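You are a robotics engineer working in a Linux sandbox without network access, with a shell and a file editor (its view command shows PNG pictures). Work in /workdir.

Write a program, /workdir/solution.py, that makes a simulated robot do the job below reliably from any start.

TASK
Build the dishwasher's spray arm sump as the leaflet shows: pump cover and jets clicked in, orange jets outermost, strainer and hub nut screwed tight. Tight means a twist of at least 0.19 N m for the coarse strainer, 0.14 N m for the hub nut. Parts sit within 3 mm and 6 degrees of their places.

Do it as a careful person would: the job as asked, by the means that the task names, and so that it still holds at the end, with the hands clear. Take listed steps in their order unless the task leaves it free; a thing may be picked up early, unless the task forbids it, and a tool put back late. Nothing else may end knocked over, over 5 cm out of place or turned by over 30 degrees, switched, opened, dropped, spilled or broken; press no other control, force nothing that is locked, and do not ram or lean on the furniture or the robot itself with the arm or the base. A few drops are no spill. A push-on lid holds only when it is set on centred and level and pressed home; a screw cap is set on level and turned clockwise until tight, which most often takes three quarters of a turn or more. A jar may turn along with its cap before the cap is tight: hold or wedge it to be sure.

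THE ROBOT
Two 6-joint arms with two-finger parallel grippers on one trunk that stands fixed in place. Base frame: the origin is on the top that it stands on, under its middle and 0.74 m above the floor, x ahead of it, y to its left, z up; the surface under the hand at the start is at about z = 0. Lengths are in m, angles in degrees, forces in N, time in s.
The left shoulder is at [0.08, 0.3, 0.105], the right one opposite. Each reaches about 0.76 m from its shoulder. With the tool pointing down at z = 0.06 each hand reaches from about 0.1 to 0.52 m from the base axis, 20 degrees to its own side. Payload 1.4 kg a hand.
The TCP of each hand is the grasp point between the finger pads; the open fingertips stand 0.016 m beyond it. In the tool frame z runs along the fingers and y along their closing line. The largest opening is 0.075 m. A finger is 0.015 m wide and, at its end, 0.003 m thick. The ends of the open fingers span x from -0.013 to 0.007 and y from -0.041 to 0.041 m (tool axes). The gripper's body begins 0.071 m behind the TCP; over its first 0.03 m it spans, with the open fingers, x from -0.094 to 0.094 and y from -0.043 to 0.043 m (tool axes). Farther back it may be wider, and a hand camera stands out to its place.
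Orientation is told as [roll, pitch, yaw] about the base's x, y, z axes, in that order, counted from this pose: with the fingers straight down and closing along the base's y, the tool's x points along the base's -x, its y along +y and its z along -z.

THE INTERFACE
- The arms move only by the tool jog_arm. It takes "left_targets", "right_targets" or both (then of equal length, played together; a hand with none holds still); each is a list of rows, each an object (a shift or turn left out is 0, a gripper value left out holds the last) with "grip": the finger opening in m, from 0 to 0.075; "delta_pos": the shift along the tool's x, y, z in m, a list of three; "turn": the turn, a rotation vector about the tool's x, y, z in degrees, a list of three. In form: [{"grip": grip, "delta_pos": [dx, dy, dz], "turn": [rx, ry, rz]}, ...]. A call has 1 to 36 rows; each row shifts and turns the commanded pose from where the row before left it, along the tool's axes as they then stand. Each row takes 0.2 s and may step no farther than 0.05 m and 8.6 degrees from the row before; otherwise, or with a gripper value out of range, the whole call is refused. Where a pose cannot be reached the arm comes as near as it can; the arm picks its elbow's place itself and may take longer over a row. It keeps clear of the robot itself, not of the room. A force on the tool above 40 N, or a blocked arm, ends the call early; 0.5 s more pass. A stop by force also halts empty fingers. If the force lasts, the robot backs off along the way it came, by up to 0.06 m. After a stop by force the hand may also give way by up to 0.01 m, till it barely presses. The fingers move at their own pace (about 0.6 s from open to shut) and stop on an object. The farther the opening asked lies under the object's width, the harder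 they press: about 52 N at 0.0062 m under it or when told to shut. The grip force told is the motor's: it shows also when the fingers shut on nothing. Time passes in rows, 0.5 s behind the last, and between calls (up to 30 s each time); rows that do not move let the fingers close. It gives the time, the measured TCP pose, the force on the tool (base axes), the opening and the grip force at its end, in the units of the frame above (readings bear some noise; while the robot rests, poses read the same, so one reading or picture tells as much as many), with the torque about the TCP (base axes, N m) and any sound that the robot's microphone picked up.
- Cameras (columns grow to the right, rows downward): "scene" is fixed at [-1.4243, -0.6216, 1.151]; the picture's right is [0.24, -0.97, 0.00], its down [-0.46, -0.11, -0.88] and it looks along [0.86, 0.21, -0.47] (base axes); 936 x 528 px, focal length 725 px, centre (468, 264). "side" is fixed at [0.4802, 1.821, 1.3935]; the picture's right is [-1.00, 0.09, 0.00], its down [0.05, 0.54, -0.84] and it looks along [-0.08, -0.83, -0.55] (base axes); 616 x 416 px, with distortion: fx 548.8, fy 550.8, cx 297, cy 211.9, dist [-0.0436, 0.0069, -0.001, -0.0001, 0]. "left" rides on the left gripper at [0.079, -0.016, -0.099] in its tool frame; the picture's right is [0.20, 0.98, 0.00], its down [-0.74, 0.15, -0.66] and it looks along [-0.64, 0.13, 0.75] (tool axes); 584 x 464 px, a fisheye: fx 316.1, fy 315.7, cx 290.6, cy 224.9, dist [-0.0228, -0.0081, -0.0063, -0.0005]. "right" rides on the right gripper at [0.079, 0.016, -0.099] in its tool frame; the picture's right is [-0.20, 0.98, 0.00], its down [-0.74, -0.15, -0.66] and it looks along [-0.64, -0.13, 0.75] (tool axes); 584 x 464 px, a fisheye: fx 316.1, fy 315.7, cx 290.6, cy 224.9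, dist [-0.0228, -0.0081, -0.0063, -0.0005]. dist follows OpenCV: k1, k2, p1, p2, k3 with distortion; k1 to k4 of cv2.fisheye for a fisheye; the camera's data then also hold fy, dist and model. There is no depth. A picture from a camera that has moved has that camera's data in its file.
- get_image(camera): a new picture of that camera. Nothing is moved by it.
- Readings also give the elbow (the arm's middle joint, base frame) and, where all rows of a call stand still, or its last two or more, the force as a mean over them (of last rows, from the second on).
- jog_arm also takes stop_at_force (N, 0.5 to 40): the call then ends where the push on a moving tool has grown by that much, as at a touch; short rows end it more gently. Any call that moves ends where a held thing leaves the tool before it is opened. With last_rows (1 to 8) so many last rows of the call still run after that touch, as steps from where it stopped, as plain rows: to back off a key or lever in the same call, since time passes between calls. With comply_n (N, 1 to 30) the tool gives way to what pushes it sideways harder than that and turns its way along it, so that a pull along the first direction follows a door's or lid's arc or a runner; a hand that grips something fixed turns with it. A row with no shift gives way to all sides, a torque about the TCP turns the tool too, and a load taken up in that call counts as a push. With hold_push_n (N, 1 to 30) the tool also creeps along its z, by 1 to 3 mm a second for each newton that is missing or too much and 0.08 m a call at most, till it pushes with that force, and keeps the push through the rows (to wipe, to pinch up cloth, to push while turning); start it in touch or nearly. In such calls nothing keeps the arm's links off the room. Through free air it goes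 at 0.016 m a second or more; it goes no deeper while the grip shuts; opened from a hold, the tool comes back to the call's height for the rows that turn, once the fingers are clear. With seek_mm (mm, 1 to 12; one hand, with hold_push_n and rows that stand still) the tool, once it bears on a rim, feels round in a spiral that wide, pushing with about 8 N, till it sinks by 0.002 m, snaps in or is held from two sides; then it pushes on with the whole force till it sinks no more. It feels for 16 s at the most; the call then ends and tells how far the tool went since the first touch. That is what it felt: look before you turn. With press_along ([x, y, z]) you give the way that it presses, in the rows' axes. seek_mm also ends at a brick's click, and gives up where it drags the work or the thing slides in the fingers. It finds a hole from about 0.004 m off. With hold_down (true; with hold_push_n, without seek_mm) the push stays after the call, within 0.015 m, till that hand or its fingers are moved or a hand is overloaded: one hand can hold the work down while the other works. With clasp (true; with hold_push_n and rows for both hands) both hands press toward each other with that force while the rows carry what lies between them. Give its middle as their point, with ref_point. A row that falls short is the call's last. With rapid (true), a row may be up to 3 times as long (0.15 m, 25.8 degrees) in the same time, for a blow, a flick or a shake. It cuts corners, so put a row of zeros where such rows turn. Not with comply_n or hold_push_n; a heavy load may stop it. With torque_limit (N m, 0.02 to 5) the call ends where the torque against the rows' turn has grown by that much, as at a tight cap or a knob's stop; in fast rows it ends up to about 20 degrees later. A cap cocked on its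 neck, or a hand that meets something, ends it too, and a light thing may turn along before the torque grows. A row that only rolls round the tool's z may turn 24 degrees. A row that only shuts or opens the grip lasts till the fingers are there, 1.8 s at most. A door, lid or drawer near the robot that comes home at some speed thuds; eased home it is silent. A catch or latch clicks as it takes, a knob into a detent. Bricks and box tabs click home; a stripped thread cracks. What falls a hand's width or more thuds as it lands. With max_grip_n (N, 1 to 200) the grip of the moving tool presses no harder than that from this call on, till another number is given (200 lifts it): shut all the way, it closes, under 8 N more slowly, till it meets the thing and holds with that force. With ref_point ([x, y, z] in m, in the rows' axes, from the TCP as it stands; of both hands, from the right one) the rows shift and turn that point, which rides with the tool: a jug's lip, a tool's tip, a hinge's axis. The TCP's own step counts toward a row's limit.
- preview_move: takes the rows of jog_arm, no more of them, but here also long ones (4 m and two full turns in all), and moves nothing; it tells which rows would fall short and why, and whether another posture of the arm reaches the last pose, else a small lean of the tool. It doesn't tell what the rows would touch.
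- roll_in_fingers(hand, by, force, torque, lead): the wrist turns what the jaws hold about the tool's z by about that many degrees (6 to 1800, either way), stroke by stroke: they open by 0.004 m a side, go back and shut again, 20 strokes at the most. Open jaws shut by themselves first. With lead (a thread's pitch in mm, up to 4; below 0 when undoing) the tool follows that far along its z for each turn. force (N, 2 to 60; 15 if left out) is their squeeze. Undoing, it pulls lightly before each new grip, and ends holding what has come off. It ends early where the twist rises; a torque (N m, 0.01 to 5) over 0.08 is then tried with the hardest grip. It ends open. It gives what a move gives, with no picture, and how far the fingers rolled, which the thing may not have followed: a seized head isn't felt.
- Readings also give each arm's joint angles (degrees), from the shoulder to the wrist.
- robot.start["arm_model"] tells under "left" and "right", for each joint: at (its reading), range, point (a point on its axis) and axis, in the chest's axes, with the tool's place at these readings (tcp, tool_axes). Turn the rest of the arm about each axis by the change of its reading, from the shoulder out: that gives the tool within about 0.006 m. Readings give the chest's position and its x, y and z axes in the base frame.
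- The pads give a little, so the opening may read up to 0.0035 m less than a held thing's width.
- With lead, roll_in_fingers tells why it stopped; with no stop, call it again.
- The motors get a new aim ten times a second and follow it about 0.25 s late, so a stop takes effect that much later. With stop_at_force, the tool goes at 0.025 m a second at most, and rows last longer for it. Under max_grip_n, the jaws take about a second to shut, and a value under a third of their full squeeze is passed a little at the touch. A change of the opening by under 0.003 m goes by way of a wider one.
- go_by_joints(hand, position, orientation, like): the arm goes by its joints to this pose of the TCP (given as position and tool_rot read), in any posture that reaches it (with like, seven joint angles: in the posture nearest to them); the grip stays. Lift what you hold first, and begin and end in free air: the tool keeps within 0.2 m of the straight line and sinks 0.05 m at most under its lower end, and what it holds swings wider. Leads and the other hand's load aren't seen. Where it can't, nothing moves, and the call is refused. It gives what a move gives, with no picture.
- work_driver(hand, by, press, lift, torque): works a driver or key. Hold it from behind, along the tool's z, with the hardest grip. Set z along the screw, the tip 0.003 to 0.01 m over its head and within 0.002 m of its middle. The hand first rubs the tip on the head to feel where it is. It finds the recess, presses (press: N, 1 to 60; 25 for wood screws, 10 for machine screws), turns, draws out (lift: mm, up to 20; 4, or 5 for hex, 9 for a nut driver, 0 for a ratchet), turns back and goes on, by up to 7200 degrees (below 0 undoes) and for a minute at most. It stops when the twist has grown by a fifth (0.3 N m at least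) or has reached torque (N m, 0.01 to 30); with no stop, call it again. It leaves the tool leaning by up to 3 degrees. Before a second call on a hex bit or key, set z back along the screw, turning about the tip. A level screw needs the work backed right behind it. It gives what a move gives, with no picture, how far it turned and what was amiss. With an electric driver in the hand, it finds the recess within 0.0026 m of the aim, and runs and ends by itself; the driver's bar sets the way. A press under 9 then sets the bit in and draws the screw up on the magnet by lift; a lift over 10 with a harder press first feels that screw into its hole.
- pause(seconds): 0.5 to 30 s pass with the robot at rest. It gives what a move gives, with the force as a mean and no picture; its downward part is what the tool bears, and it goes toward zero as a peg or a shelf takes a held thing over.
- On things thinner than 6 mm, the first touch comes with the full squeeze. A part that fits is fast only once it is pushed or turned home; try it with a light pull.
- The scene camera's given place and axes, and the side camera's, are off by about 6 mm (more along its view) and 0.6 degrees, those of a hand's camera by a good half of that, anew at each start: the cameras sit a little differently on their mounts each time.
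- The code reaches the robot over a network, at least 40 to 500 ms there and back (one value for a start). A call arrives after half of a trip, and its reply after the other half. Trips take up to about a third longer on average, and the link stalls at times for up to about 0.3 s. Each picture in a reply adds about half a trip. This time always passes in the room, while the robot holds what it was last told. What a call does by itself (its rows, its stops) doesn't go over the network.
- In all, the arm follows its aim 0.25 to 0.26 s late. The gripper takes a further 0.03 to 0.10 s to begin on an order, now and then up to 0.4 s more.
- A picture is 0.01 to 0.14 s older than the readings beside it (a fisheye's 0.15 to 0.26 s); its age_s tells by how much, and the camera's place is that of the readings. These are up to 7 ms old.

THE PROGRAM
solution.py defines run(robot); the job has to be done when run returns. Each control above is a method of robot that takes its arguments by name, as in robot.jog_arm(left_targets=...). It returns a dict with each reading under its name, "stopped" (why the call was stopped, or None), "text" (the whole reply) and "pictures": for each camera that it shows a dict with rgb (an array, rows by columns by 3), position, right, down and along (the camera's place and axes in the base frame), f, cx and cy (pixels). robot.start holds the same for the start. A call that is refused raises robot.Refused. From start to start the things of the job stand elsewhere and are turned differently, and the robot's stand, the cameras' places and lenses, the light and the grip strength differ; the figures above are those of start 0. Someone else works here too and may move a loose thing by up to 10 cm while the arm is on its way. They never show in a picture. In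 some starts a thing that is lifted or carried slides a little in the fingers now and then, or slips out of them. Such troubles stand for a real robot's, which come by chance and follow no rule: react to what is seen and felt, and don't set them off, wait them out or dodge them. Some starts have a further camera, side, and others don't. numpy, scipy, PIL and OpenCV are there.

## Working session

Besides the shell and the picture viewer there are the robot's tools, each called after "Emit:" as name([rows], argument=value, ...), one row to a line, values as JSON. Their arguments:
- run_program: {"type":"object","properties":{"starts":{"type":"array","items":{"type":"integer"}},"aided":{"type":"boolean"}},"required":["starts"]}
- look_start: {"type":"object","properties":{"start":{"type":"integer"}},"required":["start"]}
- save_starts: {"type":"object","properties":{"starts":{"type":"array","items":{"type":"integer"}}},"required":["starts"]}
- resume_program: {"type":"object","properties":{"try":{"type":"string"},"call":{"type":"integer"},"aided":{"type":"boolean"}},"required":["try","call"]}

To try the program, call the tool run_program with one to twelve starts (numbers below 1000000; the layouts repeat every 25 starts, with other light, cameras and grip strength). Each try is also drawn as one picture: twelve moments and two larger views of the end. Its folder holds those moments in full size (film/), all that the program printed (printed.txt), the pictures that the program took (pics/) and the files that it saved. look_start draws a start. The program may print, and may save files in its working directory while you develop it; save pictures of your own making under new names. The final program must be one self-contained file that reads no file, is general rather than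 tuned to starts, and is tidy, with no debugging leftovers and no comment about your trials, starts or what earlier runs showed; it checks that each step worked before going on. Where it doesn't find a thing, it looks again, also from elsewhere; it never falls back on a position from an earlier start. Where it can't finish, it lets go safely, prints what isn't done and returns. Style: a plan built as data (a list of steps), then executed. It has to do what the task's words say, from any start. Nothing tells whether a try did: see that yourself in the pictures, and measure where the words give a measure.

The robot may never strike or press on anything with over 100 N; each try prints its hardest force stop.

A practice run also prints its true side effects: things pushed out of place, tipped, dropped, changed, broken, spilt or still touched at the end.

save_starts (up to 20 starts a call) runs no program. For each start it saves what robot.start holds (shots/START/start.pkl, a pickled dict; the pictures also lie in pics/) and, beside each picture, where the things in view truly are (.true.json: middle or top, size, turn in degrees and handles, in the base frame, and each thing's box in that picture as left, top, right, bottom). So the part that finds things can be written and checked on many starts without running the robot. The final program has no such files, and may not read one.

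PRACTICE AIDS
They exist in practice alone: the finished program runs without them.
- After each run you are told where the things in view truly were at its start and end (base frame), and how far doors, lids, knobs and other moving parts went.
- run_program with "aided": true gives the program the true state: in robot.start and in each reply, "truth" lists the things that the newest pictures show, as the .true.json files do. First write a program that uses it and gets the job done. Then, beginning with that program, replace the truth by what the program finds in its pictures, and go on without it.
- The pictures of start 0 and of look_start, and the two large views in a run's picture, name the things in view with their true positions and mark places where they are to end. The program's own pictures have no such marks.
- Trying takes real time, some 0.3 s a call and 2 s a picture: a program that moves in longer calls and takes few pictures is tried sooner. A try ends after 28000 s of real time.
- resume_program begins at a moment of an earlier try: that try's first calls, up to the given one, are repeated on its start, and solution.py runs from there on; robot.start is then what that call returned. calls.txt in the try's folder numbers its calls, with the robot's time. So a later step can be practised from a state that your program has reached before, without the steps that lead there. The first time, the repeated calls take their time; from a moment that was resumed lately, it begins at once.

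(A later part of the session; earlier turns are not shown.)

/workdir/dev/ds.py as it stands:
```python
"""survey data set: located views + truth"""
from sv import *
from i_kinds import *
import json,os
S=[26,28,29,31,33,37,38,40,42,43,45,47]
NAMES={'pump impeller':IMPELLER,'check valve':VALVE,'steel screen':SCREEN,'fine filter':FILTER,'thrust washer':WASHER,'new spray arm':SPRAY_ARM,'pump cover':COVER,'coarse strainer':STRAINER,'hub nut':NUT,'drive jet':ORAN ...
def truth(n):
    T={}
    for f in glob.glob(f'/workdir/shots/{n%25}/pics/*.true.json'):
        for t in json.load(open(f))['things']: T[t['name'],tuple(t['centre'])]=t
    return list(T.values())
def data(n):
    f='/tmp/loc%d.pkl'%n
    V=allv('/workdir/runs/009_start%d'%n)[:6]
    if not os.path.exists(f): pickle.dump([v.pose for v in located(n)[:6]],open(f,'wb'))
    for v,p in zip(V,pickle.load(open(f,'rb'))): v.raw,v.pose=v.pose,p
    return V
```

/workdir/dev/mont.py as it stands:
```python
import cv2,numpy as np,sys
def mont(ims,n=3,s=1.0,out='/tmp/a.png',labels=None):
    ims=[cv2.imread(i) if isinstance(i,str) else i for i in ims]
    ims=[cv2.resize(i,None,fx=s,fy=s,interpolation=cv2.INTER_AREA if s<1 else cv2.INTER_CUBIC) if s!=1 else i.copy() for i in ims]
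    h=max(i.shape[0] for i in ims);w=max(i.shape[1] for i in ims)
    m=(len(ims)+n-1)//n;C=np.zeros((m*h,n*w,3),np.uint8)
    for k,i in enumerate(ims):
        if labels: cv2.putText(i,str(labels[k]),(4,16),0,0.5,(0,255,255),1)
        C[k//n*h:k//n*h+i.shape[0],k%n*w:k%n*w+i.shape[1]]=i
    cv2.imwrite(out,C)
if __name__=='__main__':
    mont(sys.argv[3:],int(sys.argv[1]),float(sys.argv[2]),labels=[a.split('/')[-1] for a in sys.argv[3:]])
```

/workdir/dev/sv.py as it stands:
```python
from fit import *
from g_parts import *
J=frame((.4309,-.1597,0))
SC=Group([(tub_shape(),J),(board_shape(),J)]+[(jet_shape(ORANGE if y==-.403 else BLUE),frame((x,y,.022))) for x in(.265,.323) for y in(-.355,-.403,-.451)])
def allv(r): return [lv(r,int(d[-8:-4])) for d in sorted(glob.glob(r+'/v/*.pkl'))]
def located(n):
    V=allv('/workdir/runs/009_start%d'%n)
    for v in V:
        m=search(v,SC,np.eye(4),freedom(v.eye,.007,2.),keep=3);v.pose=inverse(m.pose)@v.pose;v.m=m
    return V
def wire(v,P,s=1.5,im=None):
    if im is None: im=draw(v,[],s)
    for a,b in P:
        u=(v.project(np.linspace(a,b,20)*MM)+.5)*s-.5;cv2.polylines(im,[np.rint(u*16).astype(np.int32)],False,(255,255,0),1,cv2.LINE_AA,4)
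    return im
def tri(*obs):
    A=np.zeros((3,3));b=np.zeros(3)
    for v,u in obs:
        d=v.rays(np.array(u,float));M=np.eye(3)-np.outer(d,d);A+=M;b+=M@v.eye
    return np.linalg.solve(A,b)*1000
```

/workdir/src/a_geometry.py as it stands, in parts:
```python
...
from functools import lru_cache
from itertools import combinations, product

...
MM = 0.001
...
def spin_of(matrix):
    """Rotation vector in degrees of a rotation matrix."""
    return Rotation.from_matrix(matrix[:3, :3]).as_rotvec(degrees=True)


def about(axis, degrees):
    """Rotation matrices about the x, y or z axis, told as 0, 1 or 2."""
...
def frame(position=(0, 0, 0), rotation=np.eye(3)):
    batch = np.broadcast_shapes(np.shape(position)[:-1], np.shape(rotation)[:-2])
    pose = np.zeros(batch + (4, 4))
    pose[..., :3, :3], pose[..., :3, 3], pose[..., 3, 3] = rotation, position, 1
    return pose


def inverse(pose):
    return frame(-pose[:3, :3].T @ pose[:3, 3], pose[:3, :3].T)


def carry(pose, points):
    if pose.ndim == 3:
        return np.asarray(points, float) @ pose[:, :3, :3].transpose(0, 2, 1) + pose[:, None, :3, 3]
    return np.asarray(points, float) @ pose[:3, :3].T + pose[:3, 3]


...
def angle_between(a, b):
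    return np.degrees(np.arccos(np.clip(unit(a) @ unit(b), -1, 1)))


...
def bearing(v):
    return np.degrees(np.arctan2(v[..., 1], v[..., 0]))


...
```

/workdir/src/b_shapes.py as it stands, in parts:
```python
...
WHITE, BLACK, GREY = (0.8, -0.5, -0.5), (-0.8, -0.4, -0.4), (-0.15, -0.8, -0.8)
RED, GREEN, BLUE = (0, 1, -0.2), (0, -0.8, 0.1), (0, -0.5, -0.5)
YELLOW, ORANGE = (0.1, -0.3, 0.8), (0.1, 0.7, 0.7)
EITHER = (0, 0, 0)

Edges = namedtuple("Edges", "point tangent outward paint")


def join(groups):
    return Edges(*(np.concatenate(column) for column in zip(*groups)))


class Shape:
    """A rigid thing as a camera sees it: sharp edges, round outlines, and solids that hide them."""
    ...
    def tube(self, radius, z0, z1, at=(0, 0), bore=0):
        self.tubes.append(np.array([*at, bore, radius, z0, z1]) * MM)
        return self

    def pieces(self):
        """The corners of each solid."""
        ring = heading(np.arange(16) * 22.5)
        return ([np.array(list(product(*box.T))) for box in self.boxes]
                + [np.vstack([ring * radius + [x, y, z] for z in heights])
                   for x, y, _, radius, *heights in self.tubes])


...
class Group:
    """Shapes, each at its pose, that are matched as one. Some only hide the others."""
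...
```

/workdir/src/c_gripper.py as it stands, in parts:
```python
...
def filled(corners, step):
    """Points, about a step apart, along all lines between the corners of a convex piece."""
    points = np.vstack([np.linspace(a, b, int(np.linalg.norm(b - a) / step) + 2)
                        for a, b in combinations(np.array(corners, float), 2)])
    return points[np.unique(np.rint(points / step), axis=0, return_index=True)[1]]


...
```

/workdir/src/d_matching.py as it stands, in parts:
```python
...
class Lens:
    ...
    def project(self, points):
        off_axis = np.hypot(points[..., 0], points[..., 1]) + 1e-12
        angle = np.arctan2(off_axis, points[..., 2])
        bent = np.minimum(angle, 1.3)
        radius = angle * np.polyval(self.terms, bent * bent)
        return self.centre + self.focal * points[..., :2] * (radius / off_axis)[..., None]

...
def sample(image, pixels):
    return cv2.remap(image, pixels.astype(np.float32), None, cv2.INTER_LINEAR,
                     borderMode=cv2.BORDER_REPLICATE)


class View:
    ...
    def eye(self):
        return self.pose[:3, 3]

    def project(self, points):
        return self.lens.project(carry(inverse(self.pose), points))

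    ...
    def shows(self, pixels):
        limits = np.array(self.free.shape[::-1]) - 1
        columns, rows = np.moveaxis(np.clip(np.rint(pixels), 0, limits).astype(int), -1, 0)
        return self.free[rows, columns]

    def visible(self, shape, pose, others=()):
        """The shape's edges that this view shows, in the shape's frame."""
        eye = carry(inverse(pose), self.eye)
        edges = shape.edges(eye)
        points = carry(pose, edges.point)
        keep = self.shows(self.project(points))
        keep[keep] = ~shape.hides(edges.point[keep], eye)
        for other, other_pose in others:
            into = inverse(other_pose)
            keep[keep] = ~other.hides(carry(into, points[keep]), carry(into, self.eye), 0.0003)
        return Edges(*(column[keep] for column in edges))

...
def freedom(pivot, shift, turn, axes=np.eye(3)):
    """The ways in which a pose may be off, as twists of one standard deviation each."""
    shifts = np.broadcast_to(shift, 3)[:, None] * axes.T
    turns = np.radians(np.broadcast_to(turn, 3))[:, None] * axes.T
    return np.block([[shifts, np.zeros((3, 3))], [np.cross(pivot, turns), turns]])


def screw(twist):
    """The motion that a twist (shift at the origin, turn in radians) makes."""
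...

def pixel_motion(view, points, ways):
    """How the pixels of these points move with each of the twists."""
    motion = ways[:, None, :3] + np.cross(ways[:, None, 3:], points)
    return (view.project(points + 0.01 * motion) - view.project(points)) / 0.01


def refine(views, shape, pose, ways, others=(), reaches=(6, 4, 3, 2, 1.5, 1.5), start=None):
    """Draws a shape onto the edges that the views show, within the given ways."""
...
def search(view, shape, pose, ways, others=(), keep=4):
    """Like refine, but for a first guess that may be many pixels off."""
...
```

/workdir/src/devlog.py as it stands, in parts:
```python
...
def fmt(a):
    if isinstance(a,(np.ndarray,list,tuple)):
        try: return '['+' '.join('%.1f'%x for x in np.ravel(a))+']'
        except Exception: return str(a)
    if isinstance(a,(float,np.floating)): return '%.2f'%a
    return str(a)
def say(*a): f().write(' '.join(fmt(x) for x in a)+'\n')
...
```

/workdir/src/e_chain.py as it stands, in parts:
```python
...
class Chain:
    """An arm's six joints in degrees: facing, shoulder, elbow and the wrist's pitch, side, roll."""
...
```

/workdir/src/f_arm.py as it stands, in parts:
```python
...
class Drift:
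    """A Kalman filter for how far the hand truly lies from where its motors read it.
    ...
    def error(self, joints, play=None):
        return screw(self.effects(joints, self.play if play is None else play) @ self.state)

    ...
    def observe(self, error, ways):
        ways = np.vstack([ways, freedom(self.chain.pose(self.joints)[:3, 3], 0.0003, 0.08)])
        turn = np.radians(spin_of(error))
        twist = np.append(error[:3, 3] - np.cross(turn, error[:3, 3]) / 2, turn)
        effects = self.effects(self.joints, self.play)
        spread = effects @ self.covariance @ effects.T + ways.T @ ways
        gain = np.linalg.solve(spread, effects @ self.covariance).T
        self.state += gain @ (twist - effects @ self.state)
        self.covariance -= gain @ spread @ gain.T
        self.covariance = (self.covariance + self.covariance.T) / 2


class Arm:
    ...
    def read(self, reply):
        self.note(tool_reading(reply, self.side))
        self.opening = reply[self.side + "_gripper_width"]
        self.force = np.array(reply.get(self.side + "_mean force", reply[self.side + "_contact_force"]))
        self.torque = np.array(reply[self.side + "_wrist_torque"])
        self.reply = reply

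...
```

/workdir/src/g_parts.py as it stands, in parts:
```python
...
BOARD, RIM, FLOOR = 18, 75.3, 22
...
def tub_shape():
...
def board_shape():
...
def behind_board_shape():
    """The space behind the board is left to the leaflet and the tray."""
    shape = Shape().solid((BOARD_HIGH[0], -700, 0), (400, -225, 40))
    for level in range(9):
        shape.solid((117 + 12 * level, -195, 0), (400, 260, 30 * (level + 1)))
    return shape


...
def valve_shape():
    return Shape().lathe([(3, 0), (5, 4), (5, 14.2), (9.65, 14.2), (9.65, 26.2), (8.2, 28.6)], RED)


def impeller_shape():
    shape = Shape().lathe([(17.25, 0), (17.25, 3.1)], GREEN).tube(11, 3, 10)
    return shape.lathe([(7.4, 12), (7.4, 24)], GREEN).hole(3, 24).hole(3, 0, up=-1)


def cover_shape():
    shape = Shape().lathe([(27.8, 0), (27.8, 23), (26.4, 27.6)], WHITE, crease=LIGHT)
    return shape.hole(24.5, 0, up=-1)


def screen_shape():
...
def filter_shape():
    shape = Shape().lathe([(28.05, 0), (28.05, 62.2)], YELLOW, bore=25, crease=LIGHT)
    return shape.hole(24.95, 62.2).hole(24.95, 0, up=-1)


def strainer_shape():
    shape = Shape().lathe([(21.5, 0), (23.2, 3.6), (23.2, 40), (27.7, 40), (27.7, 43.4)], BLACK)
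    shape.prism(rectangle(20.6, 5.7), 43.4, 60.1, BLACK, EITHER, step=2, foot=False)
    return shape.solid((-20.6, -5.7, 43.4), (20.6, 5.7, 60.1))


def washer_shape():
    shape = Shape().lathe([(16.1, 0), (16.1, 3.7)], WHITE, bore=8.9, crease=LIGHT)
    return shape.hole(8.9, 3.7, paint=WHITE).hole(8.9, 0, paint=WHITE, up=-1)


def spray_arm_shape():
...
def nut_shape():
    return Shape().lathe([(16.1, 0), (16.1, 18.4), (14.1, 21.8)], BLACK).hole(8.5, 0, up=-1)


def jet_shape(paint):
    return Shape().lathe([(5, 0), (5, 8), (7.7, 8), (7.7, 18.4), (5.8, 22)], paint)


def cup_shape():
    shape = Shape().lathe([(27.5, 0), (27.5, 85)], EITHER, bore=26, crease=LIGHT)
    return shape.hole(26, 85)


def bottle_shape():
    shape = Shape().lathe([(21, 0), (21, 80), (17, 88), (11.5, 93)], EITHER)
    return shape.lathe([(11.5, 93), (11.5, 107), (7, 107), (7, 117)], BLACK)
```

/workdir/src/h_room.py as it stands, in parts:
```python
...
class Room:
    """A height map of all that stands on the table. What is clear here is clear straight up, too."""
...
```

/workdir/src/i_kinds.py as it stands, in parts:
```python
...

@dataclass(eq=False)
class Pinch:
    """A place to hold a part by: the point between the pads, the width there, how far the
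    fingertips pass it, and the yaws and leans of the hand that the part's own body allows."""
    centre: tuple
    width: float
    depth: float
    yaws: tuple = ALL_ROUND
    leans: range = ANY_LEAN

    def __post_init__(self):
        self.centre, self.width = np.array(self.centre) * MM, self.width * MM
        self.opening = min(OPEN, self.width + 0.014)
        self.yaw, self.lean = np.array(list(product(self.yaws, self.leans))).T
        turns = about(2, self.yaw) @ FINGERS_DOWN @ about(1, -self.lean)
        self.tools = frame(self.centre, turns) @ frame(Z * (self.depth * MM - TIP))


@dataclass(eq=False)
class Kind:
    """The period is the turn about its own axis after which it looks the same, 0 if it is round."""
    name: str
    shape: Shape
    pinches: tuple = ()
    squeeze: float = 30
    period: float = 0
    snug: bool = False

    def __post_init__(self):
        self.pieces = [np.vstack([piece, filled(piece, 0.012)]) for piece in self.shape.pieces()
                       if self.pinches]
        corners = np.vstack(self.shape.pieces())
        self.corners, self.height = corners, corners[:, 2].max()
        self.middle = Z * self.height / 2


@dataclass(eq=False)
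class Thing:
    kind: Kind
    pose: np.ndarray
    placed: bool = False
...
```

View /tmp/a.png

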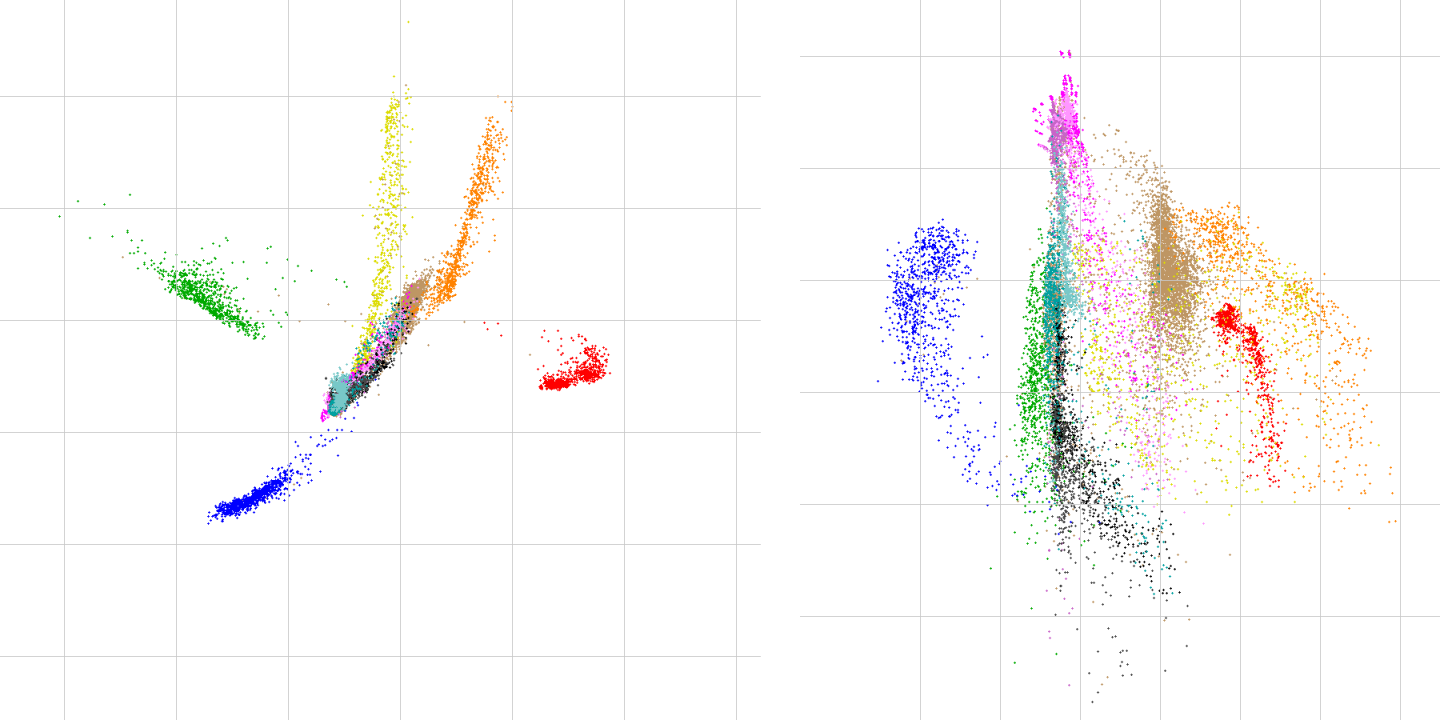

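```bash
cd /workdir; python3 - <<'E'
import re
p='src/b_shapes.py';s=open(p).read()
s=s.replace('''EITHER = (0, 0, 0)
''','''EITHER = (0, 0, 0)

# The least and the most by which each paint's three logarithms differ from those of the wood.
HUES = {WHITE: ((0.2, -0.5, -0.6), (9, -0.12, -0.15)), GREY: ((-0.8, -0.5, -0.6), (0.45, -0.15, -0.2)),
        BLACK: ((-9, -0.5, -0.6), (-0.3, -0.05, -0.1)), RED: ((-9, 0.45, -9), (9, 9, 0.05)),
        GREEN: ((-9, -9, -0.2), (9, -0.5, 9)), BLUE: ((-9, -9, -9), (9, -0.35, -0.55)),
        YELLOW: ((-9, -0.4, 0.2), (9, 0.06, 9)), ORANGE: ((-0.6, 0.17, 0.02), (9, 0.5, 9))}
''')
open(p,'w').write(s)
p='src/d_matching.py';s=open(p).read()
s=s.replace('''    def visible(self, shape''','''    def stain(self, paint):
        """The mask of the pixels that have this paint."""
        wooden = self.free & (self.tone[..., 1:] > 0.15).all(-1)
        wood = np.median(self.tone[wooden | (wooden.sum() < 500)], axis=0)
        return (cv2.inRange(self.tone - wood, *HUES[paint]) > 0) & self.free

    def visible(self, shape''')
open(p,'w').write(s)
p='src/i_kinds.py';s=open(p).read()
a=s.index('@dataclass(eq=False)\nclass Kind');b=s.index('@dataclass\nclass Step')
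s=s[:a]+'''@dataclass(eq=False)
class Kind:
    """Seen from above it is a patch of paint, of such half sizes and so high. It may come to rest
    at any of its tilts. The period is the turn about its own axis after which it looks the same,
    0 if it is round. A snug thing, once placed, has no play."""
    name: str
    shape: Shape
    patch: tuple = ()
    pinches: tuple = ()
    squeeze: float = 30
    tilts: tuple = (0,)
    period: float = 0
    snug: bool = False

    def __post_init__(self):
        self.pieces = [np.vstack([piece, filled(piece, 0.012)]) for piece in self.shape.pieces()
                       if self.pinches]
        corners = np.vstack(self.shape.pieces())
        self.corners, self.height = corners, corners[:, 2].max()
        self.middle = Z * self.height / 2

    def resting(self, spot, turns):
        """The poses, so turned, in which its middle is above the spot and it reaches down to it."""
        drop = ((self.corners - self.middle) @ turns[..., 2, :, None]).min(-2)
        return frame(spot - turns @ self.middle - Z * drop, turns)


@dataclass(eq=False)
class Thing:
    kind: Kind
    pose: np.ndarray
    placed: bool = False

    @property
    def solid(self):
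        return self.kind.shape, self.pose

    @property
    def middle(self):
        return carry(self.pose, self.kind.middle)


TUB = Kind("tub", tub_shape(), (GREY, (80, 125), 55), period=360, snug=True)
JIG, BEHIND = Kind("board", board_shape(), snug=True), Kind("back", behind_board_shape())
CUP = Kind("cup", cup_shape(), (GREY, (26,), 85))
BOTTLE = Kind("bottle", bottle_shape(), (BLACK, (12,), 108))
VALVE = Kind("check valve", valve_shape(), (RED, (10,), 20), [Pinch((0, 0, 22), 19.3, 3)], 20,
             (0, 100), snug=True)
IMPELLER = Kind("impeller", impeller_shape(), (GREEN, (17,), 10), [
    Pinch((0, 0, 19.5), 14, 3, leans=range(-60, 61, 5)),
    Pinch((0, 0, 2), 34.5, 3)], 20, (0, 35, 115, 180), snug=True)
COVER = Kind("pump cover", cover_shape(), (WHITE, (28,), 22), [Pinch((0, 0, 16), 55.2, 6)], 40,
             (0, 90, 180), snug=True)
SCREEN = Kind("steel screen", screen_shape(), (GREY, (119, 74), 8), [
    Pinch((13.2, -30.3, 16), 50, 6, (90, 270), range(-35, 41, 5)),
    Pinch((13.2, -30.3, 16), 10, 6, (0, 180), range(-35, 41, 5))], 200, period=360)
FILTER = Kind("fine filter", filter_shape(), (YELLOW, (29,), 45), [Pinch((0, 0, 55), 56.1, 4)], 30, (0, 90))
STRAINER = Kind("coarse strainer", strainer_shape(), (BLACK, (28,), 35), [
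    Pinch((0, 0, 54), 11.2, 5, (0, 180), range(-45, 66, 5)),
    Pinch((0, 0, 54), 41.2, 5, (90, 270), range(-45, 66, 5)),
    Pinch((0, 0, 20), 46.4, 5, leans=[*range(-120, -64, 5), *range(65, 121, 5)])], 40, (0, 84), 180)
WASHER = Kind("thrust washer", washer_shape(), (WHITE, (16,), 8), [Pinch((0, 0, 2), 32.2, 3)], 20)
SPRAY_ARM = Kind("spray arm", spray_arm_shape(), (WHITE, (148, 18), 14), [
    Pinch((0, 0, 9.5), 44.2, 4, (0, 180), range(-40, 46, 5))], 200, period=180)
NUT = Kind("hub nut", nut_shape(), (BLACK, (17,), 15), [Pinch((0, 0, 12), 32.2, 4)], 30, (0, 90, 180))
BLUE_JET, ORANGE_JET = (Kind(name, jet_shape(paint), (paint, (8,), 18), [Pinch((0, 0, 16), 15.4, 3)], 40, (0, 80))
                        for name, paint in (("blue jet", BLUE), ("orange jet", ORANGE)))


'''+s[b:]
open(p,'w').write(s)
E
cat > src/j_finding.py <<'E'
from i_kinds import *  # DEV
from devlog import say  # DEV


# ---------------------------------------------------------------- finding things

CELL = 0.0025
GRID = np.stack(np.meshgrid(np.arange(-0.05, 0.7, CELL), np.arange(-0.8, 0.5, CELL), 0), -1)[:, :, 0]


def stains(views, paint, points):
    """For each point, the share of the views that see the paint there; near ones count more."""
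    stained, seen = 0, 0.5
    for view in views:
        pixels, sight = view.project(points), view.eye - points
        weight = view.shows(pixels) * np.abs(sight[..., 2]) / (sight ** 2).sum(-1) ** 2
        stained, seen = stained + weight * sample(view.stain(paint).astype(np.float32), pixels), seen + weight
    return (stained / seen).astype(np.float32)


def patch_filter(sizes, yaw):
    """Weighs a round or oblong patch against the band around it."""
    band = 6 + min(sizes) / 3
    reach = int((np.linalg.norm(sizes) + band) * MM / CELL) + 1
    cells = np.stack(np.meshgrid(*[np.arange(-reach, reach + 1)] * 2), -1) * CELL / MM @ about(2, yaw)[:2, :2]
    outside = (np.abs(cells) - sizes).max(-1) if len(sizes) == 2 else np.hypot(*cells.T) - sizes[0]
    inside, around = outside <= 0, (outside > 2) & (outside <= band)
    return inside / inside.sum() - around / around.sum()


def spots(views, kind, floor, allowed):
    """Places and yaws at which the views show a patch like that of this kind, the likeliest first."""
    paint, sizes, height = kind.patch
    shares = stains(views, paint, GRID + Z * (floor[..., None] + height * MM))
    yaws = range(0, 180, 6) if len(sizes) == 2 else [0]
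    fits = np.array([cv2.filter2D(shares, -1, patch_filter(sizes, yaw), borderType=cv2.BORDER_CONSTANT)
                     for yaw in yaws])
    best = fits.max(0) * allowed
    while best.max() > 0.1:
        cell = np.unravel_index(best.argmax(), best.shape)
        say('   spot', kind.name, float(best.max()), GRID[cell] * 1000, yaws[fits[:, cell[0], cell[1]].argmax()])  # DEV
        yield GRID[cell] + Z * floor[cell], yaws[fits[:, cell[0], cell[1]].argmax()]
        best[np.linalg.norm(GRID - GRID[cell], axis=-1) < (min(sizes) + 8) * MM] = 0


def best_views(views, kind, pose, others, count=3):
    def worth(view):
        return len(view.visible(kind.shape, pose, others).point) / np.linalg.norm(view.eye - pose[:3, 3]) ** 2
    return sorted(views, key=worth)[-count:]


def merit(match):
    return match.count * (1 - 0.4 / max(match.support, 0.01))


def identify(views, kind, spot, yaw, others):
    """The best match among the ways in which a thing of this kind can lie on the spot."""
    views = best_views(views, kind, kind.resting(spot, about(2, yaw)), others)
    step = 45 if len(kind.patch[1]) == 1 else 180
    matches = []
    for tilt in kind.tilts:
        turns = [about(2, toward) @ about(1, tilt) @ about(2, yaw + own)
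                 for toward in (range(0, 360, 30) if tilt % 180 else [0])
                 for own in range(0, kind.period or 1, step)]
        for pose in kind.resting(spot + Z * 0.003, np.array(turns)):
            ways = freedom(carry(pose, kind.middle), 0.005, (8, 8, 12 if step < 90 or tilt else 3))
            matches.append(refine(views, kind.shape, pose, ways, others, (8, 6, 4, 3, 2, 1.5)))
        say('     tilt', tilt, [(round(merit(m)), round(m.support, 2), round(angle_between(m.pose[:3, 2], Z))) for m in sorted(matches[-len(turns):], key=merit)[::-1][:3]].__repr__().replace('np.float64', ''))  # DEV
    return max(matches, key=merit)
E
cat > /tmp/m3.py <<'E'
from ds import *
from j_finding import *
import j_finding,time,sys
import devlog
verbose=len(sys.argv)>2
if verbose: j_finding.say=lambda *a:print(*[devlog.fmt(x) for x in a])
else: j_finding.say=lambda *a:0
body=Shape().tube(60,0,400).tube(57,0,145,(60,300)).tube(57,0,145,(60,-300))
for n in ([int(x) for x in sys.argv[1].split(',')] if len(sys.argv)>1 else S):
    V=data(n);T=truth(n);t0=time.time()
    solids=[(TUB.shape,J),(JIG.shape,J),(BEHIND.shape,J),(body,np.eye(4))]
    floor=np.minimum(Room(solids[:2]).height(GRID),BOARD*MM)
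    out=[]
    for kind in [SCREEN,SPRAY_ARM,CUP,BOTTLE,FILTER,COVER,STRAINER,IMPELLER,VALVE,NUT,WASHER,*[BLUE_JET]*4,*[ORANGE_JET]*2]:
        if verbose and sys.argv[2] not in kind.name and sys.argv[2]!='all': j_finding.say=lambda *a:0
        elif verbose: j_finding.say=lambda *a:print(*[devlog.fmt(x) for x in a])
        allowed=(Room([s for i,s in enumerate(solids) if i!=1]).height(GRID)==0)
        ms=[];t1=time.time()
        for (spot,yaw),_ in zip(spots(V,kind,floor,allowed),range(3)):
            ms.append(identify(V,kind,spot,yaw,[(Group(solids[:2]+solids[3:]),np.eye(4))]))
            if ms[-1].support>.62: break
        if not ms: out.append('%s NONE'%kind.name);continue
        m=max(ms,key=merit);c=carry(m.pose,kind.middle);solids.append((kind.shape,m.pose))
        ts=[t for t in T if NAMES.get(t['name']) is kind] or [dict(centre=(.253,-.61,.043) if kind is CUP else (.338,-.613,.058),tilt=0)]
        t=min(ts,key=lambda t:np.linalg.norm(t['centre']-c));e=np.linalg.norm(t['centre']-c)*1000;tl=angle_between(m.pose[:3,2],Z)
        bad=e>4 or abs(tl-t['tilt'])>8 or m.support<.55
        if bad or verbose: out.append('%s s%.2f n%d e%.0f tilt %.0f/%d (%d,%.1fs)'%(kind.name,m.support,m.count,e,tl,t['tilt'],len(ms),time.time()-t1))
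    print(n,'%.0fs'%(time.time()-t0),' | '.join(out),flush=True)
E
dev/py /tmp/m3.py 26 none;dev/py /tmp/m3.py 28,29,31,33
```

```text
26 19s steel screen s0.88 n226 e3 tilt 1/0 (1,0.4s) | spray arm s0.98 n559 e1 tilt 1/0 (1,0.4s) | cup s0.73 n344 e1 tilt 1/0 (1,0.2s) | bottle s0.70 n221 e4 tilt 1/0 (1,0.2s) | fine filter s0.38 n78 e640 tilt 102/0 (3,1.7s) | pump cover s0.67 n307 e1 tilt 2/0 (1,1.1s) | coarse strainer s0.83 n158 e1 tilt 82/83 (1,2.9s) | impeller s0.64 n128 e0 tilt 0/0 (1,1.6s) | check valve s0.92 n91 e1 tilt 2/0 (1,0.9s) | hub nut s0.49 n26 e157 tilt 79/180 (3,2.0s) | thrust washer s0.94 n271 e1 tilt 1/0 (1,0.2s) | blue jet s0.92 n52 e0 tilt 1/0 (1,0.8s) | blue jet s0.86 n49 e1 tilt 1/0 (1,0.8s) | blue jet s0.86 n51 e0 tilt 2/0 (1,0.9s) | blue jet s0.91 n51 e1 tilt 0/0 (1,1.0s) | orange jet s0.92 n53 e0 tilt 2/0 (1,1.0s) | orange jet s0.36 n14 e347 tilt 79/0 (3,2.2s)
28 18s 
29 16s fine filter s0.30 n38 e573 tilt 94/0 (3,1.7s)
31 17s steel screen s0.38 n100 e444 tilt 5/0 (3,0.6s) | fine filter s0.40 n69 e674 tilt 94/0 (3,1.7s)
33 18s steel screen s0.53 n120 e14 tilt 5/0 (3,0.6s) | fine filter s0.35 n72 e678 tilt 80/0 (3,1.6s) | hub nut s1.00 n4 e502 tilt 90/0 (3,1.9s)
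```

```bash
cd /workdir; dev/py /tmp/m3.py 26 filter | head -12 | cut -c1-200; dev/py /tmp/m3.py 26 orange | head -22| cut -c1-200;  dev/py /tmp/m3.py 33 nut | head -22| cut -c1-200
cat > /tmp/m4.py <<'E'
from ds import *
from j_finding import *
from mont import mont
V=data(26);floor=np.minimum(Room([(JIG.shape,J)]).height(GRID),BOARD*MM);ims=[]
for p,h in((YELLOW,55),(ORANGE,18),(BLACK,15),(GREY,8),(WHITE,14)):
    ims.append(cv2.cvtColor((stains(V,p,GRID+Z*(floor[...,None]+h*MM))*255).astype(np.uint8)[::-1],cv2.COLOR_GRAY2BGR))
mont(ims,5,1.1)
E
dev/py /tmp/m4.py
```

```text
   spot fine filter 0.49 [527.5 212.5 0.0] 0
     tilt 0 [(-28, (0.24), 11)]
     tilt 90 [(-16, (0.28), 93), (-18, (0.3), 88), (-21, (0.24), 91)]
   spot fine filter 0.43 [547.5 317.5 0.0] 0
     tilt 0 [(-41, (0.19), 5)]
     tilt 90 [(-6, (0.37), 99), (-8, (0.36), 101), (-11, (0.35), 98)]
   spot fine filter 0.29 [550.0 280.0 0.0] 0
     tilt 0 [(-29, (0.24), 13)]
     tilt 90 [(-4, (0.38), 102), (-17, (0.32), 100), (-18, (0.31), 82)]
   spot fine filter 0.29 [487.5 -360.0 0.0] 0
26 19s steel screen s0.88 n226 e3 tilt 1/0 (1,0.4s) | spray arm s0.98 n559 e1 tilt 1/0 (1,0.4s) | cup s0.73 n344 e1 tilt 1/0 (1,0.2s) | bottle s0.70 n221 e4 tilt 1/0 (1,0.2s) | fine filter s0.38 n78 e
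   spot orange jet 0.66 [322.5 -402.5 0.0] 0
     tilt 0 [(30, (0.92), 2)]
     tilt 80 [(17, (0.54), 79), (17, (0.55), 81), (12, (0.53), 77)]
   spot orange jet 0.56 [20.0 -730.0 0.0] 0
     tilt 0 [(-9, (0.17), 0)]
     tilt 80 [(-5, (0.28), 80), (-7, (0.22), 80), (-9, (0.17), 80)]
   spot orange jet 0.52 [5.0 -742.5 0.0] 0
     tilt 0 [(-6, (0.21), 0)]
     tilt 80 [(-3, (0.31), 80), (-4, (0.28), 80), (-7, (0.17), 80)]
   spot orange jet 0.47 [-42.5 -555.0 0.0] 0
     tilt 0 [(-5, (0.29), 0)]
     tilt 80 [(-2, (0.36), 79), (-5, (0.28), 80), (-6, (0.24), 80)]
   spot orange jet 0.45 [-42.5 -605.0 0.0] 0
26 18s steel screen s0.88 n226 e3 tilt 1/0 (1,0.4s) | spray arm s0.98 n559 e1 tilt 1/0 (1,0.4s) | cup s0.73 n344 e1 tilt 1/0 (1,0.2s) | bottle s0.70 n221 e4 tilt 1/0 (1,0.2s) | fine filter s0.38 n78 e
   spot hub nut 0.59 [370.0 -642.5 0.0] 0
     tilt 0 [(0, (0.0), 0)]
     tilt 90 [(0, (0.0), 90), (0, (0.0), 90), (0, (0.0), 90)]
     tilt 180 [(-22, (0.03), 179)]
   spot hub nut 0.57 [65.0 -757.5 0.0] 0
     tilt 0 [(-9, (0.21), 1)]
     tilt 90 [(-7, (0.28), 90), (-8, (0.22), 90), (-9, (0.21), 90)]
     tilt 180 [(-15, (0.18), 178)]
   spot hub nut 0.56 [532.5 -35.0 0.0] 0
     tilt 0 [(0, (0.0), 0)]
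     tilt 90 [(3, (1.0), 90), (2, (0.92), 91), (2, (1.0), 90)]
     tilt 180 [(1, (1.0), 180)]
33 17s steel screen s0.53 n120 e14 tilt 5/0 (3,0.6s) | spray arm s0.97 n731 e1 tilt 12/12 (1,0.4s) | cup s0.71 n351 e1 tilt 1/0 (1,0.2s) | bottle s0.70 n265 e3 tilt 0/0 (1,0.2s) | fine filter s0.35 n7
```

View /tmp/a.png

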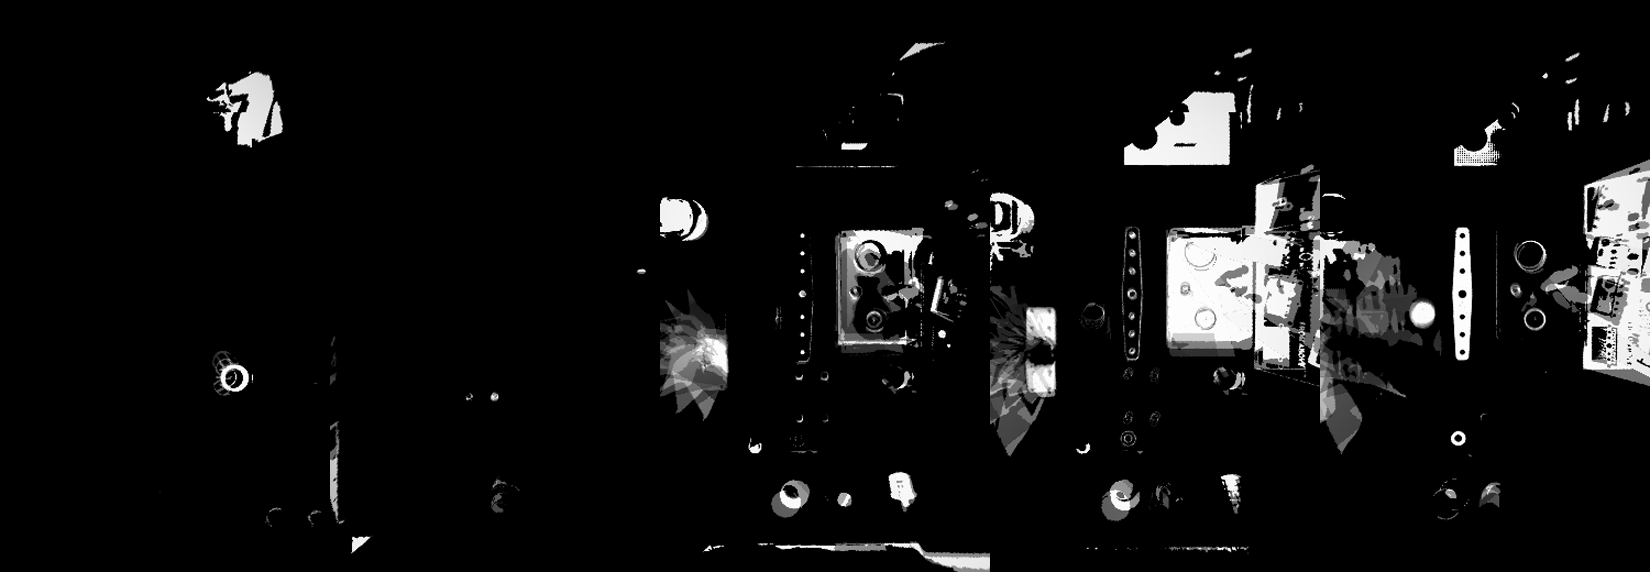

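```bash
cd /workdir; python3 - <<'E'
p='src/j_finding.py';s=open(p).read()
s=s.replace("return inside / inside.sum() - around / around.sum()","return inside / inside.sum() - 1.5 * around / around.sum()")
s=s.replace("np.arange(-0.05, 0.7, CELL), np.arange(-0.8, 0.5, CELL)","np.arange(0.05, 0.68, CELL), np.arange(-0.8, 0.45, CELL)")
a=s.index('def merit')
s=s[:a]+'''def merit(match):
    return match.count * (1 - 0.4 / max(match.support, 0.01))


def identify(views, kind, spot, yaw, others):
    """The best match among the ways in which a thing of this kind can lie on the spot."""
    views = best_views(views, kind, kind.resting(spot, about(2, yaw)), others)
    step = 45 if len(kind.patch[1]) == 1 else 180
    matches = []
    for tilt in kind.tilts:
        turns = [about(2, toward) @ about(1, tilt) @ about(2, yaw + own)
                 for toward in (range(0, 360, 30) if tilt % 180 else [0])
                 for own in range(0, kind.period or 1, step)]
        for pose in kind.resting(spot + Z * 0.003, np.array(turns)):
            ways = freedom(carry(pose, kind.middle), 0.005, (8, 8, 12 if step < 90 or tilt else 3))
            matches.append(refine(views, kind.shape, pose, ways, others, (8, 6, 4, 3, 2, 1.5)))
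        say('     tilt', tilt, [(round(merit(m)), round(m.support, 2), round(angle_between(m.pose[:3, 2], Z))) for m in sorted(matches[-len(turns):], key=merit)[::-1][:3]].__repr__().replace('np.float64', ''))  # DEV
    return max(matches, key=merit)


def find(views, kind, floor, allowed, others):
    """Where a thing of this kind lies in the allowed cells, or None."""
    matches = []
    for spot, yaw in islice(spots(views, kind, floor, allowed), 6):
        match = identify(views, kind, spot, yaw, others)
        if match.support > 0.5 and match.count > 20:
            matches.append(match)
            if match.support > 0.65:
                break
    say('  find', kind.name, [x for m in matches for x in (m.support * 100, m.count, *carry(m.pose, kind.middle) * 1000, angle_between(m.pose[:3, 2], Z))])  # DEV
    return max(matches, key=merit).pose if matches else None


def find_sump(view, sump, ways):
    """Where the sump stands, as far as a view that may be off in these ways tells, or None."""
    flat = np.zeros(GRID.shape[:2])
    for spot, yaw in islice(spots([view], TUB, flat, True), 3):
        free = np.vstack([freedom(spot, (0.012, 0.012, 0), (0, 0, 4)), ways])
        guesses = frame(spot, about(2, yaw + np.array([0, 180])))
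        match, guess = max(((search(view, sump, guess, free), guess) for guess in guesses),
                           key=lambda pair: pair[0].count)
        say('  sump', match.support, int(match.count), match.pose[:3, 3] * 1000, bearing(match.pose[:3, 0]))  # DEV
        if match.support > 0.55 and match.count > 150:
            amounts = np.linalg.lstsq(free.T, twist_of(match.pose @ inverse(guess)), rcond=None)[0]
            return screw(amounts[:6] @ free[:6]) @ guess
    return None
'''
open(p,'w').write(s)
p='src/a_geometry.py';s=open(p).read()
s=s.replace("import combinations, product","import combinations, islice, product")
open(p,'w').write(s)
p='src/d_matching.py';s=open(p).read()
s=s.replace('''def pixel_motion(''','''def twist_of(motion):
    turn = np.radians(spin_of(motion))
    return np.append(motion[:3, 3] - np.cross(turn, motion[:3, 3]) / 2, turn)


def pixel_motion(''')
open(p,'w').write(s)
p='src/f_arm.py';s=open(p).read()
s=s.replace('''        turn = np.radians(spin_of(error))
        twist = np.append(error[:3, 3] - np.cross(turn, error[:3, 3]) / 2, turn)
''','').replace("gain @ (twist - effects","gain @ (twist_of(error) - effects")
open(p,'w').write(s)
p='src/b_shapes.py';s=open(p).read()
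s=s.replace("ORANGE: ((-0.6, 0.17, 0.02)","ORANGE: ((-0.6, 0.13, 0.02)")
open(p,'w').write(s)
p='src/i_kinds.py';s=open(p).read()
s=s.replace("(paint, (8,), 18)","(paint, (8,), 21)").replace("(YELLOW, (29,), 45)","(YELLOW, (29,), 55)")
open(p,'w').write(s)
E
cat > /tmp/m3.py <<'E'
from ds import *
from j_finding import *
import j_finding,time,sys
import devlog
L=[]
j_finding.say=lambda *a:L.append(' '.join(devlog.fmt(x) for x in a))
body=Shape().tube(60,0,400).tube(57,0,145,(60,300)).tube(57,0,145,(60,-300))
for n in ([int(x) for x in sys.argv[1].split(',')] if len(sys.argv)>1 else S):
    V=data(n);T=truth(n);t0=time.time()
    solids=[(TUB.shape,J),(JIG.shape,J),(BEHIND.shape,J),(body,np.eye(4))]
    floor=np.minimum(Room(solids[:2]).height(GRID),BOARD*MM)
    out=[]
    for kind in [SCREEN,SPRAY_ARM,CUP,BOTTLE,FILTER,COVER,STRAINER,IMPELLER,VALVE,NUT,WASHER,*[BLUE_JET]*4,*[ORANGE_JET]*2]:
        allowed=(Room([s for i,s in enumerate(solids) if i!=1]).height(GRID)==0);L.clear()
        p=find(V,kind,floor,allowed,[(Group(solids[:2]+solids[3:]),np.eye(4))])
        if p is None: out.append('%s NONE'%kind.name)
        else:
          c=carry(p,kind.middle);solids.append((kind.shape,p))
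          ts=[t for t in T if NAMES.get(t['name']) is kind] or [dict(centre=(.253,-.61,.043) if kind is CUP else (.338,-.613,.058),tilt=0)]
          t=min(ts,key=lambda t:np.linalg.norm(t['centre']-c));e=np.linalg.norm(t['centre']-c)*1000;tl=angle_between(p[:3,2],Z)
          if e>4.5 or abs(tl-t['tilt'])>8: out.append('%s e%.0f tilt %.0f/%d'%(L[-1],e,tl,t['tilt']))
        if len(sys.argv)>2 and sys.argv[2] in kind.name: print('\n'.join(L))
    print(n,'%.0fs'%(time.time()-t0),' | '.join(out),flush=True)
E
cat > /tmp/m5.py <<'E'
from ds import *
from j_finding import *
import j_finding,time,devlog
L=[]
j_finding.say=lambda *a:L.append(' '.join(devlog.fmt(x) for x in a))
sump=Group([(TUB.shape,np.eye(4)),(JIG.shape,np.eye(4))])
for n in S:
    V=data(n);st=pickle.load(open('/workdir/shots/0/start.pkl','rb'));ch=Chain(st['arm_model']['right'],st['chest position']);o=[]
    for v in V[2:]:
        v.pose=v.raw;d=Drift(ch,v.d['joints']);L.clear();t=time.time()
        p=find_sump(v,sump,d.ways())
        o.append('None '+' '.join(l.split()[1] for l in L if 'sump' in l) if p is None else '%s %s %.1f'%(L[-1].split()[1],devlog.fmt((p-J)[:3,3]*1000),bearing(p[:3,0])))
    print(n,' | '.join(o),'%.1fs'%(time.time()-t),flush=True)
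E
(dev/py /tmp/m5.py > /tmp/o5 2>&1 &) ; dev/py /tmp/m3.py; cat /tmp/o5
```

```text
26 19s 
28 20s 
29 20s 
31 23s steel screen NONE
33 20s   find steel screen [52.7 120.7 385.9 198.5 34.8 4.9] e14 tilt 5/0 | hub nut NONE
37 30s steel screen NONE | hub nut NONE
38 16s 
40 19s steel screen NONE
42 17s 
43 16s 
45 19s hub nut NONE
47 16s steel screen NONE
26 None 0.18 0.15 0.27 | 0.88 [-6.6 -2.4 0.0] 1.2 | 0.86 [-4.6 -1.5 0.0] 1.6 | 0.81 [-6.3 47.3 0.0] 5.1 1.4s
28 None 0.22 0.21 0.28 | 0.83 [-16.4 2.1 0.0] 0.3 | 0.87 [-3.5 1.1 0.0] 2.0 | None 0.21 0.18 0.21 2.1s
29 None 0.27 0.16 0.29 | 0.83 [4.4 -10.4 0.0] -3.2 | 0.81 [-5.4 -9.2 0.0] -1.0 | None 0.21 0.12 0.33 2.1s
31 0.85 [9.1 -2.4 0.0] -1.6 | 0.87 [2.8 -7.7 0.0] -0.4 | 0.83 [1.5 -3.3 0.0] -1.1 | None 0.23 0.20 0.13 2.0s
33 None 0.33 0.19 0.25 | 0.88 [-14.5 -6.6 0.0] -0.4 | 0.88 [0.2 -7.6 0.0] -1.5 | None 0.20 0.21 0.16 2.0s
37 None 0.17 0.32 0.18 | None 0.24 0.17 0.23 | 0.89 [-9.2 1.5 0.0] 3.7 | None 0.16 0.20 0.14 2.1s
38 None 0.25 0.18 0.15 | 0.87 [-14.7 2.3 0.0] -0.0 | 0.87 [-5.1 0.5 0.0] 0.7 | 0.78 [-7.2 -7.2 0.0] -1.8 0.8s
40 0.81 [-3.6 3.8 0.0] 0.2 | 0.83 [-13.4 -3.5 0.0] 0.4 | 0.85 [0.9 -4.4 0.0] -0.9 | None 0.21 0.17 0.13 2.2s
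42 None 0.20 0.28 0.17 | None 0.25 0.20 0.17 | 0.87 [-2.6 -8.5 0.0] -1.1 | 0.81 [-7.2 -15.3 0.0] -1.6 0.8s
43 None 0.36 0.21 0.29 | 0.82 [2.9 -5.6 0.0] -1.7 | 0.87 [-1.0 -10.0 0.0] -1.8 | None 0.20 0.21 0.17 2.3s
45 None 0.14 0.19 0.29 | 0.83 [-23.5 -0.4 0.0] 1.6 | 0.83 [-4.7 -5.8 0.0] 0.9 | None 0.15 0.12 0.20 2.2s
47 None 0.28 0.29 0.16 | 0.86 [-27.1 -4.4 0.0] 1.1 | 0.85 [-5.0 -5.9 0.0] 0.5 | None 0.21 0.19 0.17 2.1s
```

```bash
cd /workdir; dev/py /tmp/m3.py 33,37,45 nut | grep -v "tilt 90" | cut -c1-150; dev/py - <<'E'
from ds import *
for n in (33,37,45): print([t['centre'] for t in truth(n) if 'nut' in t['name']])
E
```

```text
   spot hub nut 0.58 [370.0 -642.5 0.0] 0
     tilt 0 [(0, (0.0), 0)]
     tilt 180 [(-22, (0.03), 179)]
   spot hub nut 0.55 [65.0 -757.5 0.0] 0
     tilt 0 [(-9, (0.21), 1)]
     tilt 180 [(-15, (0.18), 178)]
   spot hub nut 0.36 [535.0 -35.0 0.0] 0
     tilt 0 [(2, (1.0), 0)]
     tilt 180 [(2, (1.0), 180)]
   spot hub nut 0.34 [252.5 -647.5 0.0] 0
     tilt 0 [(-6, (0.07), 0)]
     tilt 180 [(-2, (0.34), 179)]
   spot hub nut 0.28 [520.0 -742.5 0.0] 0
     tilt 0 [(-11, (0.2), 1)]
     tilt 180 [(-17, (0.18), 179)]
   spot hub nut 0.27 [352.5 -745.0 0.0] 0
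     tilt 0 [(-21, (0.09), 0)]
     tilt 180 [(-24, (0.12), 179)]
  find hub nut []
33 20s   find steel screen [52.7 120.7 385.9 198.5 34.8 4.9] e14 tilt 5/0 | hub nut NONE
   spot hub nut 0.60 [65.0 -757.5 0.0] 0
     tilt 0 [(-12, (0.18), 1)]
     tilt 180 [(-19, (0.15), 178)]
   spot hub nut 0.39 [372.5 -635.0 0.0] 0
     tilt 0 [(-19, (0.13), 2)]
     tilt 180 [(-33, (0.08), 178)]
   spot hub nut 0.37 [527.5 -155.0 0.0] 0
     tilt 0 [(3, (0.85), 0)]
     tilt 180 [(3, (0.96), 180)]
   spot hub nut 0.36 [380.0 165.0 0.0] 0
     tilt 0 [(4, (0.47), 1)]
     tilt 180 [(2, (0.42), 176)]
   spot hub nut 0.32 [532.5 -35.0 0.0] 0
     tilt 0 [(-1, (0.31), 0)]
     tilt 180 [(0, (0.37), 180)]
   spot hub nut 0.30 [255.0 -647.5 0.0] 0
     tilt 0 [(-5, (0.19), 1)]
     tilt 180 [(-5, (0.25), 179)]
  find hub nut []
37 30s steel screen NONE | hub nut NONE
   spot hub nut 0.47 [370.0 -640.0 0.0] 0
     tilt 0 [(0, (0.0), 0)]
     tilt 180 [(-27, (0.02), 180)]
   spot hub nut 0.40 [70.0 -752.5 0.0] 0
     tilt 0 [(-10, (0.22), 1)]
     tilt 180 [(-16, (0.2), 179)]
   spot hub nut 0.33 [532.5 -35.0 0.0] 0
     tilt 0 [(0, (0.0), 0)]
     tilt 180 [(-1, (0.01), 180)]
   spot hub nut 0.32 [255.0 -647.5 0.0] 0
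     tilt 0 [(-8, (0.06), 0)]
     tilt 180 [(-4, (0.23), 178)]
   spot hub nut 0.29 [350.0 -745.0 0.0] 0
     tilt 0 [(-20, (0.07), 0)]
     tilt 180 [(-28, (0.05), 180)]
   spot hub nut 0.26 [512.5 -362.5 0.0] 0
     tilt 0 [(-14, (0.05), 0)]
     tilt 180 [(-11, (0.14), 180)]
  find hub nut []
45 19s hub nut NONE
[[0.201, -0.412, 0.011]]
[[0.201, -0.447, 0.011]]
[[0.18, -0.41, 0.011]]
```

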